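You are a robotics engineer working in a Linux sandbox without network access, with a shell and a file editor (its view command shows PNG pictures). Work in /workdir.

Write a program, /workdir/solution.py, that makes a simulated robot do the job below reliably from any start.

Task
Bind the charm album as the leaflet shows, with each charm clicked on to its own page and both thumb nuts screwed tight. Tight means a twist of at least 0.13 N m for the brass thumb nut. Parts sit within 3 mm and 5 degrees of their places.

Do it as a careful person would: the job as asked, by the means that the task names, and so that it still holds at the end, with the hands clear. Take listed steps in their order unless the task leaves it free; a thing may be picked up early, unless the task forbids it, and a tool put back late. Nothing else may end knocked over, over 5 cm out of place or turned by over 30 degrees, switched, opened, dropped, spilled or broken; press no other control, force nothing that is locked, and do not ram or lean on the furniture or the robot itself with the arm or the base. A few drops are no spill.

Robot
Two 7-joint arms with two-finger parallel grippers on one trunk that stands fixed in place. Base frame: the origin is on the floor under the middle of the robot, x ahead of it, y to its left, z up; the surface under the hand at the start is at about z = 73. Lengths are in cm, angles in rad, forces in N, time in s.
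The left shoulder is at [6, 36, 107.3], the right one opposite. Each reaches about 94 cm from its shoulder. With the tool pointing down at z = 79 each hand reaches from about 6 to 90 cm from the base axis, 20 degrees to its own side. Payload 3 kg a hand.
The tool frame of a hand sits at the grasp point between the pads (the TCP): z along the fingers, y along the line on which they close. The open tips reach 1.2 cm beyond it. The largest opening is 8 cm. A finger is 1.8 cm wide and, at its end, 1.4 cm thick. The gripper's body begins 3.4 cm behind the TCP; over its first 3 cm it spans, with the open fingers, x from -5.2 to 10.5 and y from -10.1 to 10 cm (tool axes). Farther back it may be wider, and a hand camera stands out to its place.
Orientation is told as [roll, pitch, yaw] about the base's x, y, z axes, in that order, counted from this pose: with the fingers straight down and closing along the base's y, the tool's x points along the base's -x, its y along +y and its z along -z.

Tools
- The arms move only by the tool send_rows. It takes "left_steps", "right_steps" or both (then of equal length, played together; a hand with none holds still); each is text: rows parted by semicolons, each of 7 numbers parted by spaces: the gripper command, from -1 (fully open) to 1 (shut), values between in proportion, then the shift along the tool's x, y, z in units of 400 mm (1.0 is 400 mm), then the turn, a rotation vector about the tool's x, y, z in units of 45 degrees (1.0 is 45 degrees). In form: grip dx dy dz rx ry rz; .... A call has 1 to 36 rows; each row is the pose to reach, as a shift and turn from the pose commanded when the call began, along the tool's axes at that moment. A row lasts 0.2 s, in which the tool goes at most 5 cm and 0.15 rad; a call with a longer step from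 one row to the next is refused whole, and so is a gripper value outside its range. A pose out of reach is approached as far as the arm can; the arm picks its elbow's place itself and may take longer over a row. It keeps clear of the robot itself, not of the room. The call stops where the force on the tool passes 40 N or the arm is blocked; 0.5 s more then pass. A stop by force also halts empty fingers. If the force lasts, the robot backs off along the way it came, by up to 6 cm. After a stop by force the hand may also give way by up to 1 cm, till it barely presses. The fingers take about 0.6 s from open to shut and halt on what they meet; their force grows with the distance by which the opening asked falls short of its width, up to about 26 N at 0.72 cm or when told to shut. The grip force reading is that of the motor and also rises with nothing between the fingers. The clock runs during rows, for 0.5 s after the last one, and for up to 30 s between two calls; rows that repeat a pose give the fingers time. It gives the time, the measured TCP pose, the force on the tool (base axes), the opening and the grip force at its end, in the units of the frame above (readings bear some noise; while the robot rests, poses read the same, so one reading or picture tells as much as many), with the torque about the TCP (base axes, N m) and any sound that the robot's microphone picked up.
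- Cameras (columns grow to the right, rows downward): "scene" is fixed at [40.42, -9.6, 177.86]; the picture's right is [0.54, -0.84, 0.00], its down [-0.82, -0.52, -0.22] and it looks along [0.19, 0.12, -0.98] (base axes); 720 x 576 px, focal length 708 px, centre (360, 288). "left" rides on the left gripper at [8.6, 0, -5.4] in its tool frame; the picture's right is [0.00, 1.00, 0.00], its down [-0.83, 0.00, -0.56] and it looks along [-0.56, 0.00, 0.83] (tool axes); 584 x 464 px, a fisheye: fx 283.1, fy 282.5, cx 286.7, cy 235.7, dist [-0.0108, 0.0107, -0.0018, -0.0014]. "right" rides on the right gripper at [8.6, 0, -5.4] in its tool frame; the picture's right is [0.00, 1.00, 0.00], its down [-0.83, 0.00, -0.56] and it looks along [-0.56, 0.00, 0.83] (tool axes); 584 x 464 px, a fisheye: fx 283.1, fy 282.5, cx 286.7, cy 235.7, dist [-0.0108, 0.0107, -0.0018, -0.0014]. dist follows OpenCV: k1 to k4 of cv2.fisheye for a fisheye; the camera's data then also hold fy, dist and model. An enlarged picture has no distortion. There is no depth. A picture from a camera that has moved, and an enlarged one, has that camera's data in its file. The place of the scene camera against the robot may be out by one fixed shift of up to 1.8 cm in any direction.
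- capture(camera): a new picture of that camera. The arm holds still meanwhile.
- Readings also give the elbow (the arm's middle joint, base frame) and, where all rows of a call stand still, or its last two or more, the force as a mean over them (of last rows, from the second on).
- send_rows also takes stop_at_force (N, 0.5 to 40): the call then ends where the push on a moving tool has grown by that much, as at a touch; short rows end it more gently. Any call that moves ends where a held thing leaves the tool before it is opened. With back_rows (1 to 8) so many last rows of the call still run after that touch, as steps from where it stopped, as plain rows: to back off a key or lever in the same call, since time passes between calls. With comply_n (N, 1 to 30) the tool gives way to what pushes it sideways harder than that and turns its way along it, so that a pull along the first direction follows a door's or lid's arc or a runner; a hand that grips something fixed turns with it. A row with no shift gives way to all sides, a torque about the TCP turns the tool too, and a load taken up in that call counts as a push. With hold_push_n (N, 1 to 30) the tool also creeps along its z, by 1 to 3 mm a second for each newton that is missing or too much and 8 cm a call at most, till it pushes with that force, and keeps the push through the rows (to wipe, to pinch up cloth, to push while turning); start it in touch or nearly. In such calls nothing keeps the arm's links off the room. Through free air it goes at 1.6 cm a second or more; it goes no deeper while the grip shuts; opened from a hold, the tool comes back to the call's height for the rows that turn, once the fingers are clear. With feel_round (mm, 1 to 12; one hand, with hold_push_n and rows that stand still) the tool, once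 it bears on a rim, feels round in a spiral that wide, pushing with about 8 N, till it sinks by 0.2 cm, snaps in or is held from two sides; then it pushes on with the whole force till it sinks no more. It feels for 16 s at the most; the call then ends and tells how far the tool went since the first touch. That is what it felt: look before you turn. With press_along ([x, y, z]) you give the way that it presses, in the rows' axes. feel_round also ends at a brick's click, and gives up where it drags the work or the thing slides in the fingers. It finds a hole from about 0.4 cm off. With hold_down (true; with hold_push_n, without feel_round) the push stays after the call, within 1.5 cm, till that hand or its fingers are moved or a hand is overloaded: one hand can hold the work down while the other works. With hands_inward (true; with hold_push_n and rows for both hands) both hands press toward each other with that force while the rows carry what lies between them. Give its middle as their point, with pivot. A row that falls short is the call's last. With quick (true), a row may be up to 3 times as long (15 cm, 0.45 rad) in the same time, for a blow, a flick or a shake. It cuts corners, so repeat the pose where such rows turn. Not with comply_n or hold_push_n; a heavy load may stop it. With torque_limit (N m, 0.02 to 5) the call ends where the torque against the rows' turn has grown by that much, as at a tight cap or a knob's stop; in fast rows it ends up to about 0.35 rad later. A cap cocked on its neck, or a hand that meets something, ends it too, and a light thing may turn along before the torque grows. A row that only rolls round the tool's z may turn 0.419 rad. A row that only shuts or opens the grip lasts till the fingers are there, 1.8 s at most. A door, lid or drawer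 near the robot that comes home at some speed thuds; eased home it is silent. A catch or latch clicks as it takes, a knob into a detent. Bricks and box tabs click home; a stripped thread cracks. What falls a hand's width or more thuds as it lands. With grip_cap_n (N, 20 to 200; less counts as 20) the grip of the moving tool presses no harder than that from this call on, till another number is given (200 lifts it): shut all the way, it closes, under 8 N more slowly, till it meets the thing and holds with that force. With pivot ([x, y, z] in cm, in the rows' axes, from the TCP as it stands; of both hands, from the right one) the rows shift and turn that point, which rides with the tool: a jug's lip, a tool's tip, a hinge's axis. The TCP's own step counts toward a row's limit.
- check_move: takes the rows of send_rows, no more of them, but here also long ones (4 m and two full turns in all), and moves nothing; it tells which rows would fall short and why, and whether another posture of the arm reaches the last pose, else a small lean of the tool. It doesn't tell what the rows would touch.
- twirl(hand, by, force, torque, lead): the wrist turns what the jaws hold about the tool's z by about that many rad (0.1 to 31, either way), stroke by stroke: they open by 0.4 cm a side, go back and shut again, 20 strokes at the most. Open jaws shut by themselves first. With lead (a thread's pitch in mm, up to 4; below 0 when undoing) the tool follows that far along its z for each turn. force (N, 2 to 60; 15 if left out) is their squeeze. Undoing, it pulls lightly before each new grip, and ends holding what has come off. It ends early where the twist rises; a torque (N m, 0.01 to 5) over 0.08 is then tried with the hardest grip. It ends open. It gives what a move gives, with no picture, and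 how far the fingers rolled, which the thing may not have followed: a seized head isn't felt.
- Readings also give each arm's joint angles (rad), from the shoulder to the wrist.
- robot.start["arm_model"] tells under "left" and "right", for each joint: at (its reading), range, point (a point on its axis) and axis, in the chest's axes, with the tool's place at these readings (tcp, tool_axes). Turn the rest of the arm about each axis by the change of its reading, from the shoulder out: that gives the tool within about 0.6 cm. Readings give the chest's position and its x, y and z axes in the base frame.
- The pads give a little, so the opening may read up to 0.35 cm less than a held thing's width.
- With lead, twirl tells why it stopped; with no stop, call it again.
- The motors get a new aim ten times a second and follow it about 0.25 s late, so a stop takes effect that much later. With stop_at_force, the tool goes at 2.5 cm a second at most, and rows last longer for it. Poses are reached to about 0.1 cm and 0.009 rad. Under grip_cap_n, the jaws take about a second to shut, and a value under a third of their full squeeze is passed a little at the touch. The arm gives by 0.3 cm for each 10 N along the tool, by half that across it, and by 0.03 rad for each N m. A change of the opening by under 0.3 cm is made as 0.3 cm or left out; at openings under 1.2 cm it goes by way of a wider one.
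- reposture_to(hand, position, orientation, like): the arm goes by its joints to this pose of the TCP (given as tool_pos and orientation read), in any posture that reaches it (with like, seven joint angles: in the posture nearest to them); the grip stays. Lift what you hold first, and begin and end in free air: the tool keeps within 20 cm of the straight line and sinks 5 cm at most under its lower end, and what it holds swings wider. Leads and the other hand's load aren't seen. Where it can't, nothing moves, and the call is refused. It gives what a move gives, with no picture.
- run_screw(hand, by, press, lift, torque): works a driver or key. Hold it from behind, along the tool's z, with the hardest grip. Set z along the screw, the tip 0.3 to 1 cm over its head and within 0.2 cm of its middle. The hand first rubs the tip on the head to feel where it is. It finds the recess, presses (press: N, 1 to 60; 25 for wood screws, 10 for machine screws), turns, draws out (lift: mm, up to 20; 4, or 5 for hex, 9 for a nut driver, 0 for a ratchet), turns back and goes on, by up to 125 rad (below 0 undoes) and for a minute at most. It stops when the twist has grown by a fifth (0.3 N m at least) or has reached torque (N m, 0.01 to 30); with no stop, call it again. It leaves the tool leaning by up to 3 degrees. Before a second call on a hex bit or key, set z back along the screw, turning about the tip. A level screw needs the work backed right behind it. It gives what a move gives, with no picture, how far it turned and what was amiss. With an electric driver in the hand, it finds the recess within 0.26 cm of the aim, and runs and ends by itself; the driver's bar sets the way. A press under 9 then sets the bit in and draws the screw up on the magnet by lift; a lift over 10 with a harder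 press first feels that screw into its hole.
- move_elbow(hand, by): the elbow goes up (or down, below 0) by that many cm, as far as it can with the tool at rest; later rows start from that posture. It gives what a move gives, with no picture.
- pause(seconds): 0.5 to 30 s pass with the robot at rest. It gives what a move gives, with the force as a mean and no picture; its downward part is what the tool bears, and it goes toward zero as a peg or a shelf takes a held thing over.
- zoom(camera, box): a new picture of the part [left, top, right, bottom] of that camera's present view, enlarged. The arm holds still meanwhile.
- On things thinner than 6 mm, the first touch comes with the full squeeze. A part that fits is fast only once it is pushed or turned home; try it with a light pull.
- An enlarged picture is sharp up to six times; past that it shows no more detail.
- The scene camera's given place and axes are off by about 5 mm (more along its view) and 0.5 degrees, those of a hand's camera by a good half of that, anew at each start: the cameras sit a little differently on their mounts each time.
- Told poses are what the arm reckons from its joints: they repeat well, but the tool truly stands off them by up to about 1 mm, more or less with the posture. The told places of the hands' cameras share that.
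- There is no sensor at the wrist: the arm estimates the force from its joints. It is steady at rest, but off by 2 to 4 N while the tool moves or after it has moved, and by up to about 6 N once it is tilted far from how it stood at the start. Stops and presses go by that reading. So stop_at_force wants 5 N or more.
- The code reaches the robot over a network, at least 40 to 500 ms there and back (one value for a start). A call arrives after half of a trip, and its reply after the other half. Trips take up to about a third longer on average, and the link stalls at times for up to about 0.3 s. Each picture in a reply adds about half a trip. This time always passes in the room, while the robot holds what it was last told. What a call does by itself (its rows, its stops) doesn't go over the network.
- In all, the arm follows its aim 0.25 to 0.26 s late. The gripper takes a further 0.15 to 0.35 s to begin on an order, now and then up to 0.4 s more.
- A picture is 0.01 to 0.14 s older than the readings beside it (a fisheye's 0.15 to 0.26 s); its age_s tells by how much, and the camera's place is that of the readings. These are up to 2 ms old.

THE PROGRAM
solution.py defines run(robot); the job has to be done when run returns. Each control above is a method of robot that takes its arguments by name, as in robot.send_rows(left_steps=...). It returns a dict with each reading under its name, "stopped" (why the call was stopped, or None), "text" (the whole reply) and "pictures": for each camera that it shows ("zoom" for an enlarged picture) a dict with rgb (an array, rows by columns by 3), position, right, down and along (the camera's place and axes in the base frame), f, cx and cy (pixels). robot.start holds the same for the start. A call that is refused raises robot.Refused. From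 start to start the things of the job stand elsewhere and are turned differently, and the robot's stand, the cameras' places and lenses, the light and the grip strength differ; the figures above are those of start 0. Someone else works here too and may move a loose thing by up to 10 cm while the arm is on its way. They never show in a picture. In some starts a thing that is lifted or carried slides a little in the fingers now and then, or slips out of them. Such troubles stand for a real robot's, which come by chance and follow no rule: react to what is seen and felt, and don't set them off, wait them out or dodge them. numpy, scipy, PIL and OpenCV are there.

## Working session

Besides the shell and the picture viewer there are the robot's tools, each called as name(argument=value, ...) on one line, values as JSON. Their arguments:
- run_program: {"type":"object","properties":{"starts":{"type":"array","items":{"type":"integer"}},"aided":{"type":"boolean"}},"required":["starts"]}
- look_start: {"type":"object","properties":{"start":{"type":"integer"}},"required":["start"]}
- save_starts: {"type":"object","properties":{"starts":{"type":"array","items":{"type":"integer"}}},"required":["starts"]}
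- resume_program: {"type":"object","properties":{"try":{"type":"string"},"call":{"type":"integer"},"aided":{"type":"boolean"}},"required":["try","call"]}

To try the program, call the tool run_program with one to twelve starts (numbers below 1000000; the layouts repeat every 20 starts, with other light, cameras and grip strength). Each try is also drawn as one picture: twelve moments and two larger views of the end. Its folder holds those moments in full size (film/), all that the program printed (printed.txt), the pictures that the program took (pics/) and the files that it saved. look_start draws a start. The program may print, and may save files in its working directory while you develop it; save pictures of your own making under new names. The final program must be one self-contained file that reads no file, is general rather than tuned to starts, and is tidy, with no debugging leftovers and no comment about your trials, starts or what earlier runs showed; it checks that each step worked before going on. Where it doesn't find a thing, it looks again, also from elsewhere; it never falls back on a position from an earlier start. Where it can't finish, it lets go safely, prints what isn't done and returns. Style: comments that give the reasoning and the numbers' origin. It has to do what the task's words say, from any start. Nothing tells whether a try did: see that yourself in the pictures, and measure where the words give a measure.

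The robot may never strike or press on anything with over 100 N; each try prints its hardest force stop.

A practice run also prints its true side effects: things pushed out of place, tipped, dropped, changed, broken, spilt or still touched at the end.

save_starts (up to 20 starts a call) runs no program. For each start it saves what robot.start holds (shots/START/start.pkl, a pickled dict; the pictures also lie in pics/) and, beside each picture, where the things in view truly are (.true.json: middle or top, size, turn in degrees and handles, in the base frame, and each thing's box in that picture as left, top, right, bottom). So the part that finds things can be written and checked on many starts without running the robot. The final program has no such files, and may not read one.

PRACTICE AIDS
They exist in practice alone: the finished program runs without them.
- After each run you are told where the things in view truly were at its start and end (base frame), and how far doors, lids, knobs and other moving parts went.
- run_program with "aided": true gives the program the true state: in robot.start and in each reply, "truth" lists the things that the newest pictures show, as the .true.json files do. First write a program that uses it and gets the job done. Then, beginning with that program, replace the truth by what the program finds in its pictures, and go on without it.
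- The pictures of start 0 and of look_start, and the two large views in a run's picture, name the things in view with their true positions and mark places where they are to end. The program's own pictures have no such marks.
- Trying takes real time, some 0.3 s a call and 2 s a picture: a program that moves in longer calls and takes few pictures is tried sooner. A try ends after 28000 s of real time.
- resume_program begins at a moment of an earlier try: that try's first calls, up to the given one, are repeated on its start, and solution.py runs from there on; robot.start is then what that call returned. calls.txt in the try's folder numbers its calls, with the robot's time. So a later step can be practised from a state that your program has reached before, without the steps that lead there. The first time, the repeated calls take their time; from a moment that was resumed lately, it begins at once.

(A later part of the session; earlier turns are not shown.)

```bash
cd /workdir && wc -l src/* && cat src/s1_*.py src/s2_*.py
```

```text
   226 src/s1_geometry.py
   278 src/s2_vision.py
   214 src/s3_hands.py
   209 src/s4_bench.py
   275 src/s5_plan.py
   221 src/s6_survey.py
   267 src/s7_arms.py
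   484 src/s8_job.py
  2174 total
import re
from collections import namedtuple
from contextlib import suppress
from copy import copy
from functools import lru_cache
from itertools import islice, product

import cv2
import numpy as np
from numpy.linalg import inv, norm
from scipy.optimize import least_squares
from scipy.spatial.transform import Rotation

UP = np.array([0.0, 0.0, 1.0])


class Trouble(Exception):
    """A step did not work; the text says which and how."""


# --------------------------------------------------------------------------- poses (4 x 4, cm)

def pose(position=(0, 0, 0), rotation=None):
    result = np.eye(4)
    result[:3, 3] = position
    if rotation is not None:
        result[:3, :3] = rotation
    return result


def turn(axis, degrees):
    return pose(rotation=Rotation.from_euler(axis, degrees, degrees=True).as_matrix())


def twist(six):
    """The pose of a shift (cm) and a rotation vector (rad)."""
    return pose(six[:3], Rotation.from_rotvec(six[3:]).as_matrix())


def untwist(frame):
    return np.r_[frame[:3, 3], Rotation.from_matrix(frame[:3, :3]).as_rotvec()]


def apply(frame, points):
    return np.asarray(points, float) @ frame[:3, :3].T + frame[:3, 3]


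def raised(frame, height):
    return pose(UP * height) @ frame


def apart(a, b):
    """Distance (cm) and angle (degrees) between two poses."""
    six = untwist(inv(a) @ b)
    return norm(six[:3]), np.degrees(norm(six[3:]))


def tilt(frame):
    """Degrees between the frame's z and the vertical, whichever way up."""
    return np.degrees(np.arccos(min(1.0, abs(frame[2, 2]))))


def heading(frame):
    return np.degrees(np.arctan2(frame[1, 0], frame[0, 0]))


def levelled(frame, height):
    return pose((*frame[:2, 3], height)) @ turn("z", heading(frame))


def wrap(angle, period=360.0):
    return (angle + period / 2) % period - period / 2


def grid(*axes):
    return np.stack(np.meshgrid(*axes, indexing="ij"), -1).reshape(-1, len(axes)).astype(float)


def span(reach, step):
    count = int(round(reach / step))
    return np.arange(-count, count + 1) * step


# --------------------------------------------------------------------------- shapes

def polar(radii, degrees):
    angles = np.radians(degrees)
    return np.c_[np.cos(angles), np.sin(angles)] * np.reshape(radii, (-1, 1))


def toothed(count, profile):
    """An outline that repeats a profile of (degrees, radius) corners count times."""
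    angles, radii = np.array(profile, float).T
    return np.vstack([polar(radii, angles + k * 360 / count) for k in range(count)])


def along_outline(corners, spacing):
    """Points along a closed outline, clear of its corners, and their tangents."""
    points, tangents = [], []
    for a, b in zip(corners, np.roll(corners, -1, 0)):
        count = max(1, round(norm(b - a) / spacing))
        points.append(a + np.outer((np.arange(count) + 0.5) / count, b - a))
        tangents.append(np.tile((b - a) / norm(b - a), (count, 1)))
    return np.vstack(points), np.vstack(tangents)


def circle(centre, radius, count=16):
    """A clockwise ring, so that as a hole it has the material on its left like an outline."""
    angles = -np.arange(count) * 360 / count
    return centre + polar(radius, angles), polar(1, angles - 90)


def at_height(flat, height=0.0):
    return np.c_[flat, np.full(len(flat), height)]


class Plate:
    """A flat part: an outline with round holes, given a thickness. The origin is its middle.

    Its outline is the same after a turn by period degrees (0: any), and turned over about its x; if it is
    sided, its z is the face that has to end up. A pinch is a line through two opposite walls: its direction
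    in degrees and how far it passes from the middle. Makeshifts are pinches that hold it less well.
    """

    def __init__(self, corners, thick, holes, bore, period, pinches, makeshifts=(), sided=False, spacing=0.2):
        self.corners, self.thick, self.period, self.sided = np.array(corners, float), thick, period, sided
        self.holes = np.array(holes, float)
        self.pinches = [(*pinch, True) for pinch in pinches] + [(*pinch, False) for pinch in makeshifts]
        self.radius = norm(self.corners, axis=1).max()
        rim = along_outline(self.corners, spacing)
        rings = [circle(hole, bore) for hole in self.holes]
        self.points = np.vstack([rim[0]] + [ring[0] for ring in rings])
        self.tangents = np.vstack([rim[1]] + [ring[1] for ring in rings])
        self.on_rim = np.arange(len(self.points)) < len(rim[0])
        inner = grid(*[np.linspace(-0.6 * half, 0.6 * half, int(1.4 * half) + 2) for half in self.box()[:2]])
        face = np.vstack([self.corners, rim[0], self.holes, inner])
        self.solid = np.vstack([at_height(face, thick / 2), at_height(face, -thick / 2)])

    def box(self):
        return np.r_[np.abs(self.corners).max(0), self.thick / 2]

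    def edges(self, eyes):
        """Points and tangents of both faces' edges, and which of them each eye (n x 3) sees."""
        outward = self.tangents[:, ::-1] * [1, -1]
        rays = eyes[:, None, :2] - self.points
        # The far face's rim shows where the wall turns to the eye by 15 degrees or more.
        wall = ((rays * outward).sum(2) > 0.25 * norm(rays, axis=2)) & self.on_rim
        # The near face's holes show from some 10 degrees over that face.
        half = self.thick / 2
        least = half + 0.17 * norm(rays, axis=2) * ~self.on_rim
        seen = np.hstack([wall | (side * eyes[:, 2:] > least) for side in (1, -1)])
        points = np.vstack([at_height(self.points, half), at_height(self.points, -half)])
        return points, np.vstack([at_height(self.tangents)] * 2), seen


# All sizes were measured in enlarged pictures. Pages, strips and the album share their axes: x runs
# from the spine to the tag hole, z is up.
SPINE_X, POST_Y, PIN_X = -5.3, 2.0, 2.4
POST_RADIUS, POST_TIP_RADIUS, POST_HEIGHT = 0.25, 0.15, 6.35
PIN_HEIGHT = 0.65
# The posts' thread ends in a small ledge this far under their tips, on which a hole can catch.
LEDGE = 0.91
# A strip or a page is best held in line with both holes: then a push of the posts can't pivot it in the pads.
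PAGE = Plate([(-6.2, -2.9), (4.7, -2.9), (6.2, -1.4), (6.2, 1.4), (4.7, 2.9), (-6.2, 2.9)], 0.3,
             [(SPINE_X, -POST_Y), (SPINE_X, POST_Y), (5.3, 0)], 0.3, 360, [(90, -SPINE_X)], grid([90], (3, 0, -3)),
             sided=True, spacing=0.3)
STRIP = Plate([(-0.9, -2.9), (0.9, -2.9), (0.9, 2.9), (-0.9, 2.9)], 0.8,
              [(0, -POST_Y), (0, POST_Y)], 0.3, 180, [(90, 0)], grid([0], span(2.1, 0.7)))
ANY_WAY = grid(np.arange(0, 180, 15), [0])
NUT = Plate(toothed(40, [(0, 0.88)]), 1.1, [(0, 0)], 0.28, 0, ANY_WAY)


def charm(count, profile, period, pinches=ANY_WAY, makeshifts=()):
    return Plate(toothed(count, profile), 0.8, [(0, 0)], 0.29, period, pinches, makeshifts, sided=True)


RING = charm(40, [(0, 1.2)], 0)
FLOWER = charm(6, [(0, 1.3), (7.5, 1.28), (15, 1.22), (22.5, 1.13), (30, 1.02), (37.5, 1.13),
                   (45, 1.22), (52.5, 1.28)], 60)
HEXAGON = charm(6, [(0, 1.35)], 60, grid([30, 90, 150], [0]), grid([0, 60, 120], [0]))
SUN = charm(12, [(0, 1.4), (15, 1.05)], 30)
COG = charm(10, [(-11.25, 1.1), (-4.75, 1.4), (4.75, 1.4), (11.25, 1.1)], 36)


class Posts:
    """The posts at those feet from a height up, with the back cover's edges while it lies bare."""

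    period = 360

    def __init__(self, feet, height):
        self.feet, self.height = feet, height

    def edges(self, eyes):
        points, tangents = [], []
        if self.height == 0:
            flat = np.abs(PAGE.points[:, 0] - SPINE_X) > 0.31
            points, tangents = [at_height(PAGE.points[flat])], [at_height(PAGE.tangents[flat])]
        heights = np.linspace(self.height + 0.1, POST_HEIGHT - 0.25, 20)
        for foot in self.feet:
            ray = eyes[:, :2].mean(0) - foot
            for side in (1, -1):
                flank = foot + side * POST_RADIUS * ray[::-1] * [1, -1] / norm(ray)
                points.append(np.c_[np.tile(flank, (len(heights), 1)), heights])
                tangents.append(np.tile(UP, (len(heights), 1)))
            ring, ring_tangents = circle(foot, POST_TIP_RADIUS)
            points.append(at_height(ring, POST_HEIGHT))
            tangents.append(at_height(ring_tangents))
        points = np.vstack(points)
        return points, np.vstack(tangents), np.ones((len(eyes), len(points)), bool)


class Lines:
    """Straight edges, each given by its two ends, that show from any side."""

    period = 360

    def __init__(self, ends, spacing):
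        points, tangents = [], []
        for a, b in np.array(ends, float):
            count = max(1, round(norm(b - a) / spacing))
            points.append(a + np.outer((np.arange(count) + 0.5) / count, b - a))
            tangents.append(np.tile((b - a) / norm(b - a), (count, 1)))
        self.points, self.tangents = np.vstack(points), np.vstack(tangents)

    def edges(self, eyes):
        return self.points, self.tangents, np.ones((len(eyes), len(self.points)), bool)


# --------------------------------------------------------------------------- pictures and edge fits

def camera_pose(picture):
    axes = np.array([picture["right"], picture["down"], picture["along"]], float).T
    return pose(picture["position"], Rotation.from_matrix(axes).as_matrix())


def pixels(lens, points):
    """Where points, given in the camera's frame, fall in its picture."""
    flat = points[..., :2] / np.maximum(points[..., 2:], 1e-3)
    if "dist" in lens:
        off = np.maximum(norm(points[..., :2], axis=-1, keepdims=True), 1e-9)
        angle = np.arctan2(off, points[..., 2:])
        bent = angle * (1 + sum(k * angle ** (2 * i + 2) for i, k in enumerate(lens["dist"])))
        flat = points[..., :2] / off * bent
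    return flat * [lens["f"], lens.get("fy", lens["f"])] + [lens["cx"] - 0.5, lens["cy"] - 0.5]


def sample(image, places):
    return cv2.remap(image, places.astype(np.float32), None, cv2.INTER_LINEAR,
                     borderMode=cv2.BORDER_REPLICATE)


def behind_box(eye, points, frame, half):
    """Which points a box (its pose and half sizes) hides from the eye."""
    start, ends = apply(inv(frame), eye), apply(inv(frame), points)
    rays = ends - start
    rays[np.abs(rays) < 1e-9] = 1e-9
    a, b = (-np.asarray(half) - start) / rays, (np.asarray(half) - start) / rays
    enter, leave = np.minimum(a, b).max(-1), np.maximum(a, b).min(-1)
    return (enter < leave) & (enter < 1) & (leave > 0)


class View:
    """A picture, its camera's pose and colour cast, and the boxes (fingers, a held part) that are in the way."""

    def __init__(self, picture, camera, screens=(), cast=None):
        self.picture, self.camera, self.screens, self.cast = picture, camera, list(screens), cast
        self.rgb = picture["rgb"]
        self.cache = {}

    def project(self, points):
        return pixels(self.picture, apply(inv(self.camera), points))

    def shows(self, points, border=3):
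        places = self.project(points)
        seen = ((places > border) & (places < np.array(self.rgb.shape[1::-1]) - border)).all(-1)
        for frame, half in self.screens:
            seen &= ~behind_box(self.camera[:3, 3], points, frame, half)
        return seen

    def scale(self, point):
        """Pixels to the cm at that point."""
        return self.picture["f"] / max(apply(inv(self.camera), point)[2], 1.0)

    def blurred(self, sigma):
        sigma = round(max(sigma, 0.75) * 4) / 4
        if sigma not in self.cache:
            self.cache[sigma] = cv2.GaussianBlur(self.rgb.astype(np.float32), (0, 0), sigma)
        return self.cache[sigma], sigma

    def grey(self, greys):
        """The colour that most of those points show."""
        image, greys = self.blurred(1)[0] + 1, greys[self.shows(greys)]
        return np.median(sample(image, self.project(greys)[None]) if len(greys) > 20 else image, (0, 1))

    def tones(self, greys):
        """Hue, saturation and lightness against that grey. A close picture shows too little of it for the cast."""
        if "tones" not in self.cache:
            image, grey = self.blurred(1)[0] + 1, self.grey(greys)
            red, green, blue = np.moveaxis(np.log(image / (grey if self.cast is None else self.cast)), 2, 0)
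            x, y = red - green, (red + green) / 2 - blue
            self.cache["tones"] = np.degrees(np.arctan2(y, x)), np.hypot(x, y), (image / grey).mean(2)
        return self.cache["tones"]

    def nearness(self, shrink):
        """For 8 directions, how near (0 to 100) each place of the shrunk picture is to such an edge."""
        if ("near", shrink) not in self.cache:
            # Edges are traced at twice the size, so that a hole's or a tooth's still come apart.
            fine = min(1.0, 2 * shrink)
            small = cv2.resize(self.rgb.astype(np.float32), None, fx=fine, fy=fine,
                               interpolation=cv2.INTER_AREA)
            small = cv2.GaussianBlur(small, (0, 0), 0.8)
            dx, dy = cv2.Sobel(small, cv2.CV_32F, 1, 0), cv2.Sobel(small, cv2.CV_32F, 0, 1)
            best = (dx ** 2 + dy ** 2).argmax(2)[..., None]
            dx, dy = (np.take_along_axis(d, best, 2)[..., 0] for d in (dx, dy))
            edge = cv2.Canny(dx.astype(np.int16), dy.astype(np.int16), 16, 32, L2gradient=True) > 0
            direction = np.degrees(np.arctan2(dx, -dy))
            maps = []
            for k in range(8):
                such = edge & (np.abs(wrap(direction - k * 22.5, 180)) < 22.5)
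                away = cv2.distanceTransform((~such).astype(np.uint8), cv2.DIST_L2, 3)
                near = np.clip(1 - away * shrink / fine / 2.5, 0, 1) * 100
                maps.append(cv2.resize(near, None, fx=shrink / fine, fy=shrink / fine,
                                       interpolation=cv2.INTER_AREA).astype(np.uint8))
            self.cache["near", shrink] = np.array(maps)
        return self.cache["near", shrink]

    def trace(self, points, tangents, reach):
        """Seeks an edge within reach (cm) across each tangent.

        Gives the normal (camera frame) of the plane through the camera and the edge found, so that
        its product with a point is the miss in cm, and whether there was an edge at all.
        """
        places = self.project(points)
        along = self.project(points + 0.01 * tangents) - places
        along /= norm(along, axis=1, keepdims=True) + 1e-12
        across = along[:, ::-1] * [1, -1]
        width = max(2.5, reach * self.scale(points.mean(0)))
        image, sigma = self.blurred(width / 8)
        offsets = np.linspace(-width, width, 25)
        step = offsets[1] - offsets[0]
        line = places[:, None] + across[:, None] * offsets[:, None]
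        slope = np.zeros((len(points), len(offsets), 3), np.float32)
        for aside in (-1, 0, 1):
            there = line + aside * sigma * along[:, None]
            slope += sample(image, there + sigma * across[:, None])
            slope -= sample(image, there - sigma * across[:, None])
        slope = norm(slope, axis=2) / 3
        before, middle, after = slope[:, :-2], slope[:, 1:-1], slope[:, 2:]
        # A change under 6 grey levels is grain or the soft edge of a shadow.
        peak = (middle > before) & (middle >= after) & (middle > 6)
        liking = peak * np.sqrt(middle) * np.exp(-1.5 * (offsets[1:-1] / width) ** 2)
        pick = np.arange(len(points)), liking.argmax(1)
        bend = np.minimum(before[pick] - 2 * middle[pick] + after[pick], -1e-6)
        shift = offsets[1:-1][pick[1]] + step * (before[pick] - after[pick]) / (2 * bend)
        found = peak.any(1)
        edge = places + across * np.where(found, shift, 0)[:, None]
        flat = (edge - [self.picture["cx"] - 0.5, self.picture["cy"] - 0.5]) / self.picture["f"]
        planes = np.c_[across, -(across * flat).sum(1)]
        return planes / norm(planes, axis=1, keepdims=True), found


def visible_edges(shape, frame, view):
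    """The shape's edge points and tangents (its own frame) that the view shows."""
    points, tangents, seen = shape.edges(apply(inv(frame), view.camera[:3, 3])[None])
    seen = seen[0] & view.shows(apply(frame, points))
    return points[seen], tangents[seen]


def search(shape, views, frames, shifts, step, keep):
    """Tries every pose with every shift on a grid of step cm, and gives the best unlike ones."""
    frames = np.array(frames)
    middle = frames[:, :3, 3].mean(0)
    total = np.zeros((len(frames), len(shifts)), np.float32)
    for view in views:
        shrink = min(1.0, round(1 / (step * view.scale(middle)), 2))
        moves = np.rint((view.project(middle + shifts) - view.project(middle)) * shrink).astype(int)
        wide = np.abs(moves).max()
        maps = np.pad(view.nearness(shrink), ((0, 1), (wide, wide), (wide, wide)))
        windows = np.lib.stride_tricks.sliding_window_view(maps, (2 * wide + 1,) * 2, (1, 2))
        eyes = np.einsum("hji,hj->hi", frames[:, :3, :3], view.camera[:3, 3] - frames[:, :3, 3])
        points, tangents, seen = shape.edges(eyes)
        sums = np.zeros((len(frames), 2 * wide + 1, 2 * wide + 1), np.uint16)
        counts = np.zeros(len(frames))
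        for i in np.flatnonzero(seen.any(0)):
            point = frames[:, :3, :3] @ points[i] + frames[:, :3, 3]
            place = view.project(point)
            along = view.project(point + 0.01 * frames[:, :3, :3] @ tangents[i]) - place
            direction = np.rint(np.arctan2(along[:, 1], along[:, 0]) * 8 / np.pi).astype(int) % 8
            u, v = np.clip(np.rint((place + 0.5) * shrink - 0.5).astype(int), 0,
                           np.array(windows.shape[2:0:-1]) - 1).T
            shown = seen[:, i] & view.shows(point)
            sums += windows[np.where(shown, direction, 8), v, u]
            counts += shown
        # Each point costs 35, so a pose gains by explaining more edge, not by showing more of it.
        total += sums[:, moves[:, 1] + wide, moves[:, 0] + wide] - 35 * counts[:, None]
    best = total.argmax(1)
    found = []
    for h in np.argsort(-total.max(1))[:40 * keep]:
        frame = pose(shifts[best[h]]) @ frames[h]
        if all(apart(frame, other)[0] > 3 * step or twisted(shape, frame, other) > 14
               for other in found):
            found.append(frame)
        if len(found) == keep:
            break
    return found


def twisted(shape, a, b):
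    """Degrees by which two poses of a shape differ, not counting what looks the same."""
    between = inv(a) @ b
    spin = abs(wrap(heading(between), shape.period)) if shape.period else 0.0
    return max(tilt(between), spin)


def alike(shape, frame, other):
    """Of the poses in which a shape looks as it does in frame, the one nearest to the other."""
    if (inv(other) @ frame)[2, 2] < 0 and not shape.sided:
        frame = frame @ turn("x", 180)
    spin = heading(inv(other) @ frame)
    return frame @ turn("z", (wrap(spin, shape.period) if shape.period else 0.0) - spin)


def refine(shape, views, frame, doubt, reaches, expected=None):
    """Draws a pose to the edges in the views; doubt (6 sigmas) ties it to the expected pose.

    Gives the pose and the share of its visible edge that lies on an edge in the pictures.
    """
    expected = frame if expected is None else expected
    share = 0.0
    for reach in reaches:
        seen = []
        for view in views:
            points, tangents = visible_edges(shape, frame, view)
            if len(points):
                planes, found = view.trace(apply(frame, points), tangents @ frame[:3, :3].T, reach)
                slack = max(reach / 3, 0.8 / view.scale(frame[:3, 3]))
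                seen.append((points, planes @ view.camera[:3, :3].T, view.camera[:3, 3], found, slack))
        if sum(len(entry[0]) for entry in seen) < 20:
            return frame, 0.0
        for _ in range(3):
            matrix = np.diag(1 / np.square(doubt))
            pull = -matrix @ untwist(inv(expected) @ frame)
            hits = []
            for points, planes, eye, found, slack in seen:
                miss = ((apply(frame, points) - eye) * planes).sum(1)
                local = planes @ frame[:3, :3]
                slopes = np.c_[local, np.cross(points, local)]
                weight = found / (1 + (miss / slack) ** 2) ** 2 / (3 * slack) ** 2
                matrix = matrix + slopes.T @ (slopes * weight[:, None])
                pull = pull - slopes.T @ (weight * miss)
                hits.append(found & (np.abs(miss) < 1.2 * slack))
            frame = frame @ twist(np.linalg.solve(matrix, pull))
        share = float(np.concatenate(hits).mean())
    return frame, share


REACHES = (0.2, 0.15, 0.1, 0.07, 0.045, 0.045)
LOOSE = np.array([1.0, 1.0, 1.0, 0.5, 0.5, 0.5])
LEVEL = np.array([1.0, 1.0, 0.15, 0.004, 0.004, 0.5])
STILL = np.zeros((1, 3))


def locate(shape, views, frames, shifts, doubt, step=0.1, keep=3, guess=None, bonus=lambda frame: 0.0):
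    """The best fit, and its share, from the best of the poses and shifts tried and from a guess."""
    # Some poses look much alike from one side, so another has to fit clearly better than the guess.
    starts = [(frame, 0.0) for frame in search(shape, views, frames, shifts, step, keep)]
    starts += [] if guess is None else [(guess, 0.04)]
    fits = [(refine(shape, views, frame, doubt, REACHES), favour) for frame, favour in starts]
    return max(fits, key=lambda entry: entry[0][1] + bonus(entry[0][0]) + entry[1])[0]


def held_fit(shape, view, tool, load):
    """Fits a held part, which may have slid along the pads, pivoted between them or, if round, spun."""
    pivot = pose((0, 0, load[2, 3]))
    loads = [pivot @ turn("y", angle) @ inv(pivot) @ load for angle in span(15, 2.5 if shape is PAGE else 7.5)]
    if shape.period and len(shape.holes) == 1:
        loads = [one @ turn("z", yaw) for one in loads for yaw in span(shape.period / 2, 6)]
    # So near the camera a shift changes the whole look, so each is tried as a pose of its own.
    frames = [tool @ pose(shift) @ one for shift in grid(span(0.9, 0.15), [0], span(0.45, 0.15)) for one in loads]
    # A pose that turns a face away has fewer edges to get wrong, which must not count in its favour.
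    count = len(visible_edges(shape, tool @ load, view)[0]) + 1
    frame, share = locate(shape, [view], frames, STILL, np.array([0.3, 0.3, 0.2, 0.1, 0.1, 0.3]), 0.08, 4, tool @ load,
                          lambda frame: 0.7 * min(1.0, len(visible_edges(shape, frame, view)[0]) / count))
    return inv(tool) @ frame, share


def spins(shape, frame, step=0.3):
    """The pose turned about its own z in steps that move the rim by step cm at most."""
    if not shape.period:
        return [frame]
    count = int(np.ceil(np.radians(shape.period) * shape.radius / step)) + 1
    return [frame @ turn("z", shape.period * k / count) for k in range(count)]


def any_way_up(shape, position, step):
    """Poses with the part's axis anywhere from upright to level, some 10 degrees apart, and spun about it."""
    spun = np.array(spins(shape, np.eye(4), step))
    frames = []
    for lean in range(0, 91, 10):
        count = max(1, round(36 * np.sin(np.radians(lean))))
        frames += [pose(position) @ turn("z", way) @ turn("y", lean) @ spun for way in np.arange(count) * 360 / count]
    frames = np.concatenate(frames)
    # Nothing here is high enough to prop a part's end more than 2 cm over its middle.
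    return frames[np.abs(frames[:, 2, :3] @ shape.solid.T).max(1) < 2.3]
```

```bash
cd /workdir && cat src/s3_*.py src/s4_*.py
```

```text
# --------------------------------------------------------------------------- hands

DOWN = pose(rotation=np.diag([-1.0, 1.0, -1.0]))
TIP = 1.2
OPEN, SHUT = 8.0, 0.0


def tool_pose(position, yaw=0.0, swing=(0, 0, 0)):
    """The tool pointing down, turned by yaw (degrees), then leant by a level rotation vector."""
    return twist(np.r_[position, swing]) @ turn("z", yaw) @ DOWN


def swing_of(tool):
    axis = np.cross(-UP, tool[:3, 2])
    return axis / max(norm(axis), 1e-9) * np.arctan2(norm(axis), -tool[2, 2])


# The hand as boxes (low corner, high corner) in the tool's frame, measured in the other hand's pictures:
# the body in two steps, the block on its back, the camera and its stalk, and the wrist.
BODY = [((-1.9, -10.2, -5.5), (1.9, 10.2, -3.4)), ((-2.8, -10.4, -11.0), (2.8, 10.4, -5.5)),
        ((-5.2, -1.8, -8.5), (-2.8, 1.8, -4.3)), ((7.2, -2.2, -8.4), (10.9, 2.2, -4.6)),
        ((2.8, -0.8, -10.0), (7.2, 0.8, -7.0)), ((-4.4, -4.4, -14.0), (4.4, 4.4, -10.7)),
        ((-7.5, -4.5, -24.0), (7.5, 4.5, -14.0)), ((-4.5, -8.5, -24.0), (4.5, 8.5, -14.0))]


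def finger_boxes(gap, thick, top, end, wide=0.9):
    return [((-wide, gap / 2, top), (wide, gap / 2 + thick, end)),
            ((-wide, -gap / 2 - thick, top), (wide, -gap / 2, end))]


def finger_ends(gap):
    return finger_boxes(gap, 1.4, -0.6, TIP)


def finger_roots(gap):
    return finger_boxes(gap, 2.6, -3.4, -0.6, wide=1.05)


def pad_edges(gap):
    """The edges of the open pads that the hand's own camera sees, as fitted in enlarged pictures."""
    ends = np.array([((0.845, 0.98, -0.4), (0.845, 0.98, 0.85)), ((0.75, 0.83, -0.59), (-0.7, 0.83, -0.59)),
                     ((-0.895, 0.2, -0.56), (-0.895, 0.6, -0.56)),
                     ((0.845, 0.25, 0.985), (0.845, 0.75, 0.985))]) + (0, gap / 2, 0)
    return Lines(np.vstack([ends, ends * (1, -1, 1)]), 0.06)


class Hand:
    """One arm with its gripper and camera."""

    def __init__(self, robot, side):
        self.robot, self.side, self.sign = robot, side, 1 if side == "left" else -1
        self.shoulder = (np.array(robot.start["chest position"])
                         + robot.start["arm_model"][side]["point"][0] @ np.array(robot.start["chest axes"]))
        self.lens = robot.start["pictures"][side]
        # What it holds: the part, its pose in the tool's frame and its width between the jaws.
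        self.opening, self.part, self.load, self.width = OPEN, None, None, None
        self.sounds, self.beyond, self.cast = [], [], None
        # Out at its own side and low enough for the upper arm to lean ahead; upright, it lets the elbow swing round.
        self.home = tool_pose(self.shoulder + (50, 24 * self.sign, -16))
        self.note(robot.start)
        self.mount = inv(self.tool) @ camera_pose(self.lens)

    def note(self, reply):
        angles = reply[self.side + "_orientation"]
        self.tool = pose(reply[self.side + "_tool_pos"], Rotation.from_euler("xyz", angles).as_matrix()) @ DOWN
        self.gap, self.joints = reply[self.side + "_finger_gap"], reply[self.side + "_joint angles"]
        self.roll = self.sign * (np.degrees(self.joints[6]) + 45)
        self.sounds += re.findall(r"\w+", str(reply.get("heard", "")))
        self.reply = reply
        return reply["stopped"]

    def ask(self, control, **arguments):
        try:
            return getattr(self.robot, control)(**arguments)
        except self.robot.Refused as refusal:
            # A call can also be broken off half way, so the arm's place is read anew.
            with suppress(self.robot.Refused):
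                self.note(self.robot.pause(seconds=0.5))
            raise Trouble(f"the {self.side} arm refused {control}: {refusal}") from refusal

    def holds(self):
        """The pads give by up to 0.35 cm, and they sink between a charm's teeth by a little more."""
        return self.part is not None and self.width - 0.65 < self.gap < self.width + 0.3

    def check_grip(self):
        if self.part and not self.holds():
            raise Trouble(f"the {self.part.name} is not in the {self.side} hand as it should be")

    def is_out(self):
        return apart(self.tool, self.home)[0] > 2

    def wrist(self, tool):
        """The tool's yaw, and how far that is from the middle of the last joint's range.

        That joint runs from -209 to 119 degrees, so its middle is 45 degrees off the arm's own heading.
        """
        out = tool[:2, 3] - self.shoulder[:2]
        middle = np.degrees(np.arctan2(out[1], out[0])) - 45 * self.sign
        near = self.roll if tool is self.tool else 0.0
        off = near + wrap(heading(twist(np.r_[0, 0, 0, -swing_of(tool)]) @ tool @ DOWN) - middle - near)
        return middle + off, off

    def stretch(self, tool):
        """Shoulder to wrist, which is 21 cm behind the TCP and 8.8 cm off the tool's axis (arm_model)."""
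        out = tool[:3, 3] - 21 * tool[:3, 2] - self.shoulder
        along = out @ tool[:3, 2]
        return np.hypot(along, norm(out - along * tool[:3, 2]) - 8.8)

    def reaches(self, tool, spare=None):
        """Within the arm's 72 cm and the last joint's range, and not where it fell short.

        There is more to spare while the hand is empty, so that a plan still holds once the part is measured.
        """
        spare = spare or (1 if self.part else 2)
        return (self.stretch(tool) < 72 - spare and abs(self.wrist(tool)[1]) < 164 - 7 * spare
                and not any(np.less(apart(tool, other), (7, 12)).all() for other in self.beyond))

    def way(self, stops, step, spin):
        """Poses through the stops, at most step cm and spin rad apart, that keep the wrist in its range."""
        poses = []
        for a, b in zip([self.tool] + stops, stops):
            ends = np.array([np.r_[t[:3, 3], self.wrist(t)[0], swing_of(t)] for t in (a, b)])
            change = ends[1] - ends[0]
            count = max(norm(change[:3]) / step, (np.radians(abs(change[3])) + norm(change[4:])) / spin)
            between = np.linspace(*ends, int(count) + 2)[1:]
            poses += [tool_pose(row[:3], row[3], row[4:]) for row in between]
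        return poses

    def rows(self, poses):
        units = np.repeat([40.0, np.pi / 4], 3)
        rows = [np.r_[1 - self.opening / 4, untwist(inv(self.tool) @ p) / units] for p in poses]
        return {self.side + "_steps": "; ".join(" ".join(f"{v:.5f}" for v in row) for row in rows)}

    def move(self, *stops, step=4.8, grip=None, **options):
        """Sets the jaws first if asked, then goes through the stops. Gives why it stopped early, or None."""
        poses = self.way(list(stops), step, 0.14) + [stops[-1]]
        if grip is not None:
            self.opening, poses = grip, [self.tool] * 2 + poses
        while poses:
            # A row's turn is counted from the call's start, so a call has to end short of a half turn.
            count = next((i for i, p in enumerate(poses[:36]) if apart(self.tool, p)[1] > 160), 36)
            stopped = self.note(self.ask("send_rows", **self.rows(poses[:count]), **options))
            if stopped:
                return stopped
            poses = poses[count:]
        return None

    def touch(self, *stops, step=0.3):
        """Moves gently, and stops at a push of 7 N: the force reading itself wanders by up to 4."""
        return self.move(*stops, step=step, stop_at_force=7)

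    def unwind(self):
        """Brings the elbow back upright: move by move it drifts aside, till the first joint is at its stop."""
        if abs(self.joints[2]) > 0.5:
            angles = Rotation.from_matrix((self.tool @ DOWN)[:3, :3]).as_euler("xyz")
            with suppress(Trouble):
                self.note(self.ask("reposture_to", hand=self.side, position=list(self.tool[:3, 3]),
                                   orientation=list(angles), like=[0, 0.3, 0, 2.2, 0, 0.7, 0]))
            debug("unwound", self.side, self.joints)

    def screens(self, tool):
        """Boxes that hide things from the camera: the fingers, the gripper's body and, last, what they hold."""
        boxes = np.array(finger_ends(self.gap) + finger_roots(self.gap) + BODY[:2])
        screens = [(tool @ pose((low + high) / 2), (high - low) / 2 + 0.08) for low, high in boxes]
        return screens + ([(tool @ self.load, self.part.shape.box() + 0.15)] if self.part else [])

    def picture(self, box=None):
        """A view placed by the arm's own reading, so that seeing and moving share their errors."""
        if box is None:
            picture = self.ask("capture", camera=self.side)["pictures"][self.side]
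        else:
            picture = self.ask("zoom", camera=self.side, box=box)["pictures"]["zoom"]
        return View(picture, self.tool @ self.mount, self.screens(self.tool), self.cast)

    def look(self, points, margin):
        """An enlarged picture that takes in the points with a margin (cm) round them."""
        corners = (np.reshape(points, (-1, 1, 3)) + margin * np.vstack([np.eye(3), -np.eye(3)])).reshape(-1, 3)
        places = pixels(self.lens, apply(inv(self.tool @ self.mount), corners))
        size = self.lens["rgb"].shape[1::-1]
        low = np.clip(places.min(0), 0, np.subtract(size, 40))
        high = np.clip(places.max(0), low + 40, size)
        return self.picture([int(v) for v in (*low, *high)])


def fit_mount(mount, pads, pad_shots, page, page_shots):
    """Where a camera truly sits on its hand. A shot is a view with the tool's pose.

    The pads, which ride with the tool, fix the camera's place; a page that lies level and is seen from
    several places fixes how it is turned. Gives the mount, the page's pose and the share of edges that fit.
    """
    for reach in REACHES:
        traced = []
        for shape, (view, tool) in [(pads, s) for s in pad_shots] + [(PAGE, s) for s in page_shots]:
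            view.camera = tool @ mount
            frame = page if shape is PAGE else tool
            points, tangents = visible_edges(shape, frame, view)
            planes, found = view.trace(apply(frame, points), tangents @ frame[:3, :3].T,
                                       reach if shape is PAGE else min(reach, 0.07))
            traced.append((shape, tool, points[found], planes[found]))

        def changed(x):
            return mount @ twist(x[:6]), page @ twist([*x[6:9], 0, 0, x[9]])

        def misses(x):
            camera, lying = changed(x)
            return np.concatenate([
                (apply(inv(camera) @ (inv(tool) @ lying if shape is PAGE else np.eye(4)), points) * planes).sum(1)
                for shape, tool, points, planes in traced] + [0.01 * x])

        fit = least_squares(misses, np.zeros(10), loss="cauchy", f_scale=reach / 4)
        mount, page = changed(fit.x)
    return mount, page, float(np.mean(np.abs(fit.fun) < 0.03))


# --------------------------------------------------------------------------- the bench and its heights

TABLE_HEIGHT = 73.0
# The board's frame has the album's axes; its origin is the middle of the back cover's top in the jig.
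BOARD_Z, TABLE_Z, RAILS_Z, JIG_Z = -0.6, -1.7, 0.3, 0.4
BOARD_LOW, BOARD_HIGH = np.array([-40.0, -17.65]), np.array([40.0, 13.35])
# The leaflet is a sheet that leans back from its foot; its frame is the middle of that foot.
LEAFLET_WIDTH, LEAFLET_LENGTH, LEAFLET_SLOPE, LEAFLET_Z = 42.4, 30.3, 60.0, -1.3

# Ranges of hue (degrees), saturation and lightness as View.tones gives them, against the board's grey.
# Each is the measured colour with some 10 degrees and a third to spare. Brass also shows as a pale glare.
COLOURS = {
    "wood": [(53, 70, 0.40, 0.74, 0.6, 1.6)], "brass": [(66, 88, 0.76, 2.0, 0.4, 2.5), (72, 100, 0.2, 2.0, 1.5, 3.0)],
    "purple": [(-55, -20, 0.25, 0.8, 0.4, 1.6)], "white": [(-180, 180, 0.0, 0.18, 1.3, 3.0)],
    "teal": [(-176, -146, 0.33, 1.0, 0.5, 1.6)], "red": [(22, 42, 0.85, 2.5, 0.3, 1.2)],
    "blue": [(-142, -112, 0.3, 1.1, 0.5, 1.4)], "yellow": [(68, 88, 0.8, 2.5, 0.6, 1.8)],
    "green": [(96, 135, 0.3, 1.0, 0.5, 1.3)], "pink": [(8, 42, 0.25, 0.7, 1.0, 2.0)],
    "black": [(-180, 180, 0.0, 0.45, 0.2, 0.66)],
}
# The leaflet's leaves from the bottom up: the page, the place of its rails on the board, and its charm.
# A strip goes under each page.
LEAVES = [("blue", (20, 8), "gold ring", "brass", RING), ("yellow", (-20, -1.5), "purple flower", "purple", FLOWER),
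          ("green", (20, -11), "white hexagon", "white", HEXAGON), ("pink", (-20, 8), "teal sun", "teal", SUN),
          ("black", (20, -1.5), "red cog", "red", COG)]
LEAF = STRIP.thick + PAGE.thick
STACK = len(LEAVES) * LEAF
# A nut slips this far on to its post before the thread takes it.
NUT_ENTRY = 0.37
RAILS = {colour: pose((*place, RAILS_Z + PAGE.thick / 2)) for colour, place, *_ in LEAVES}


def block(low, high):
    return grid(*zip(low, high))


class Part:
    """One of the loose things.

    Its frame is None while it is held or lost; last is then where it was last known to be. It is rough
    while it needs a close look before it is taken. Its seat is its pose on the album or, if it has one,
    on its page. Failed lists the tool's poses at which it could not be taken; shoved counts the pushes
    that it has had, and balked the tries to put it on the album from its present grasp.
    """

    def __init__(self, name, colour, shape, seat, page=None):
        self.name, self.colour, self.shape, self.seat, self.page = name, colour, shape, seat, page
        # A charm's back is bare wood.
        self.colours = (colour, "wood") if page else (colour,)
        self.frame = self.last = None
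        self.rough = self.held = self.bound = False
        self.failed, self.shoved, self.balked = [], 0, 0

    def solid(self):
        return apply(self.frame, self.shape.solid)

    def lose(self, place):
        self.frame, self.last, self.held = None, place, False


def strip_seat(level):
    return pose((SPINE_X, 0, level * LEAF + STRIP.thick / 2))


def nut_seat(foot):
    return pose((*foot, POST_HEIGHT - NUT_ENTRY + NUT.thick / 2))


@lru_cache(maxsize=None)
def skin(boxes, spacing):
    """Points over all faces of some boxes but their backs (low z, toward the wrist)."""
    points = []
    for low, high in boxes:
        inside = grid(*[np.linspace(a, b, int((b - a) / spacing) + 2) for a, b in zip(low, high)])
        points.append(inside[(np.isclose(inside, high).any(1) | np.isclose(inside, low)[:, :2].any(1))])
    return np.vstack(points)


def finger_skin(gap, spare=0.0):
    """The room that the fingers' ends sweep between a gap and that much more on each side."""
    return skin(tuple(finger_boxes(round(gap, 1), 1.4 + spare, -0.6, TIP)), 0.4)


class Terrain:
    """The height of things over the table, as a map. What clears it can come and go straight from above."""

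    CELL, SIZE = 0.1, 1300

    def __init__(self, board, solids):
        self.corner = board[:2, 3] - self.CELL * self.SIZE / 2
        self.heights = np.full((self.SIZE, self.SIZE), board[2, 3] + TABLE_Z, np.float32)
        for solid in sorted(solids, key=lambda points: points[:, 2].max()):
            hull = cv2.convexHull(self.cells(solid)[:, ::-1].astype(np.int32))
            cv2.fillConvexPoly(self.heights, hull, float(solid[:, 2].max()))
        # Sideways margins: 0.1 cm for the fingers, whose place is known best, and 0.6 cm for the rest.
        self.tight, self.wide = (cv2.dilate(self.heights, cv2.getStructuringElement(cv2.MORPH_ELLIPSE, (n, n)))
                                 for n in (3, 13))

    def cells(self, points):
        return np.clip(np.rint((points[..., :2] - self.corner) / self.CELL).astype(int), 0, self.SIZE - 1)

    def sunk(self, points, heights):
        """How far the deepest of the points (last axis but one) lies under the map."""
        cells = self.cells(points)
        return (heights[cells[..., 0], cells[..., 1]] - points[..., 2]).max(-1)

    def body_lift(self, tool):
        return self.sunk(apply(tool, skin(tuple(BODY), 0.8)), self.wide) + 0.3

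    def lift(self, tool, gap, spare=0.0):
        """How far the hand would have to rise from that pose to touch nothing; below 0 it is clear."""
        roots = skin(tuple(finger_roots(round(gap + 2 * spare, 1))), 0.4)
        return max(self.sunk(apply(tool, finger_skin(gap, round(spare, 1))), self.tight),
                   self.sunk(apply(tool, roots), self.tight) + 0.2, self.body_lift(tool))

    def crowding(self, tool):
        """A small cost for a pose whose body stands over something near, as the posts."""
        return 0.3 * max(0.0, 2 + self.body_lift(tool))


class Bench:
    """What is known of the work place."""

    def __init__(self):
        self.strips = [Part("spine strip", "wood", STRIP, strip_seat(len(LEAVES) - 1)) for _ in LEAVES]
        self.pages = [Part(colour + " page", colour, PAGE, pose(UP * ((level + 1) * LEAF - PAGE.thick / 2)))
                      for level, colour in enumerate(RAILS)]
        # In the leaflet a corner or tooth of each charm points along its page; the cog's is 12.75 degrees off.
        on_pin = pose((PIN_X, 0, (PAGE.thick + COG.thick) / 2))
        self.charms = [Part(name, colour, shape, on_pin @ turn("z", 12.75 * (shape is COG)), page)
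                       for (_, _, name, colour, shape), page in zip(LEAVES, self.pages)]
        self.nuts = [Part("thumb nut", "brass", NUT, nut_seat(foot)) for foot in PAGE.holes[:2]]
        self.parts = self.pages + self.nuts + self.charms + self.strips
        self.board = self.album = self.leaflet = None
        # Places where something seemed to be a part, but a close look or a try to take it came to nothing.
        self.doubted = []

    def seat(self, part):
        if part.page is None:
            return self.album @ part.seat
        return (part.page.frame if part.page.bound else self.seat(part.page)) @ part.seat

    def stack(self):
        """How high the album's spine is so far."""
        return sum(part.shape.thick for part in self.strips + self.pages if part.bound)

    def stack_solid(self, leaves):
        return apply(self.album, block((*PAGE.corners.min(0), 0), (*PAGE.corners.max(0), leaves * LEAF + 0.1)))

    def screens(self):
        """The box with which the album, under its top page, hides things from a camera."""
        height = LEAF * sum(page.bound for page in self.pages) - 0.5
        return [(raised(self.album, height / 2), np.r_[PAGE.box()[:2], height / 2])] if height > 0 else []

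    def loose(self):
        return [part for part in self.parts if part.frame is not None and not part.bound]

    def greys(self):
        """Points all over the board, whose grey is the measure for colours."""
        return apply(self.board, grid(span(39, 1), np.arange(-17, 13), [BOARD_Z]))

    def floor(self, place):
        """The height of the board or, beside it, of the table."""
        inside = apply(inv(self.board), (*place[:2], 0))[:2]
        on_board = (inside > BOARD_LOW).all() and (inside < BOARD_HIGH).all()
        return self.board[2, 3] + (BOARD_Z if on_board else TABLE_Z)

    def bears(self, shape, frame):
        """Whether a part can lie like that: flat, with its middle borne and no corner inside the board."""
        under = frame[2, 3] - shape.thick / 2
        floors = [self.floor(corner) for corner in apply(frame, at_height(0.85 * shape.corners))]
        return tilt(frame) < 4 and abs(under - self.floor(frame[:3, 3])) < 0.4 and under > max(floors) - 0.4

    def admits(self, shape, frame):
        """Whether a loose part could be there: not inside the album or behind the leaflet, and not afloat."""
        fixed, whole = self.terrain(without=self.loose()), self.terrain()
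        return (fixed.sunk(frame[None, :3, 3], fixed.heights) < 0.3
                and whole.sunk(apply(frame, shape.solid), whole.wide) > -0.6)

    def fixtures(self):
        """The pages' rails, the jig's corner blocks, the back cover with its charm, and the posts."""
        blocks = [block((3.3, -2.35, BOARD_Z), (4.3, 2.35, RAILS_Z)) * (side, 1, 1) + (*rails[:2, 3], 0)
                  for rails in RAILS.values() for side in (1, -1)]
        blocks += [block((4.3, 1.0, BOARD_Z), (7.1, 3.8, JIG_Z)) * (*sides, 1) for sides in grid((1, -1), (1, -1))]
        cover = [PAGE.solid - UP * PAGE.thick / 2, COG.solid + (PIN_X, 0, COG.thick / 2)]
        for hole in PAGE.holes[:2]:
            ring = hole + polar(POST_RADIUS, np.arange(0, 360, 45))
            cover.append(np.vstack([at_height(ring), at_height(ring, POST_HEIGHT)]))
        return [apply(self.board, solid) for solid in blocks] + [apply(self.album, solid) for solid in cover]

    def leaflet_solids(self):
        """The leaflet in narrow bands, 1.5 cm wider for the fit's error. Till found, it lines the board's far edge."""
        frame, half = self.leaflet, LEAFLET_WIDTH / 2 + 1.5
        if frame is None:
            frame, half = self.board @ pose((0, BOARD_HIGH[1] + 1, LEAFLET_Z)), BOARD_HIGH[0]
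        return [apply(frame @ turn("x", LEAFLET_SLOPE), block((-half, up - 0.25, -0.5), (half, up, 0)))
                for up in np.arange(0.25, LEAFLET_LENGTH + 0.25, 0.25)]

    def terrain(self, without=(), more=()):
        solids = [apply(self.board, block((*BOARD_LOW, TABLE_Z), (*BOARD_HIGH, BOARD_Z)))]
        solids += self.fixtures() + self.leaflet_solids() + list(more)
        for part in self.parts:
            if part not in without and part.frame is not None:
                solids.append(part.solid())
                if part.shape is PAGE:
                    solids.append(apply(part.frame, block((PIN_X - 0.25, -0.25, 0),
                                                          (PIN_X + 0.25, 0.25, PAGE.thick / 2 + PIN_HEIGHT))))
        return Terrain(self.board, solids)
```

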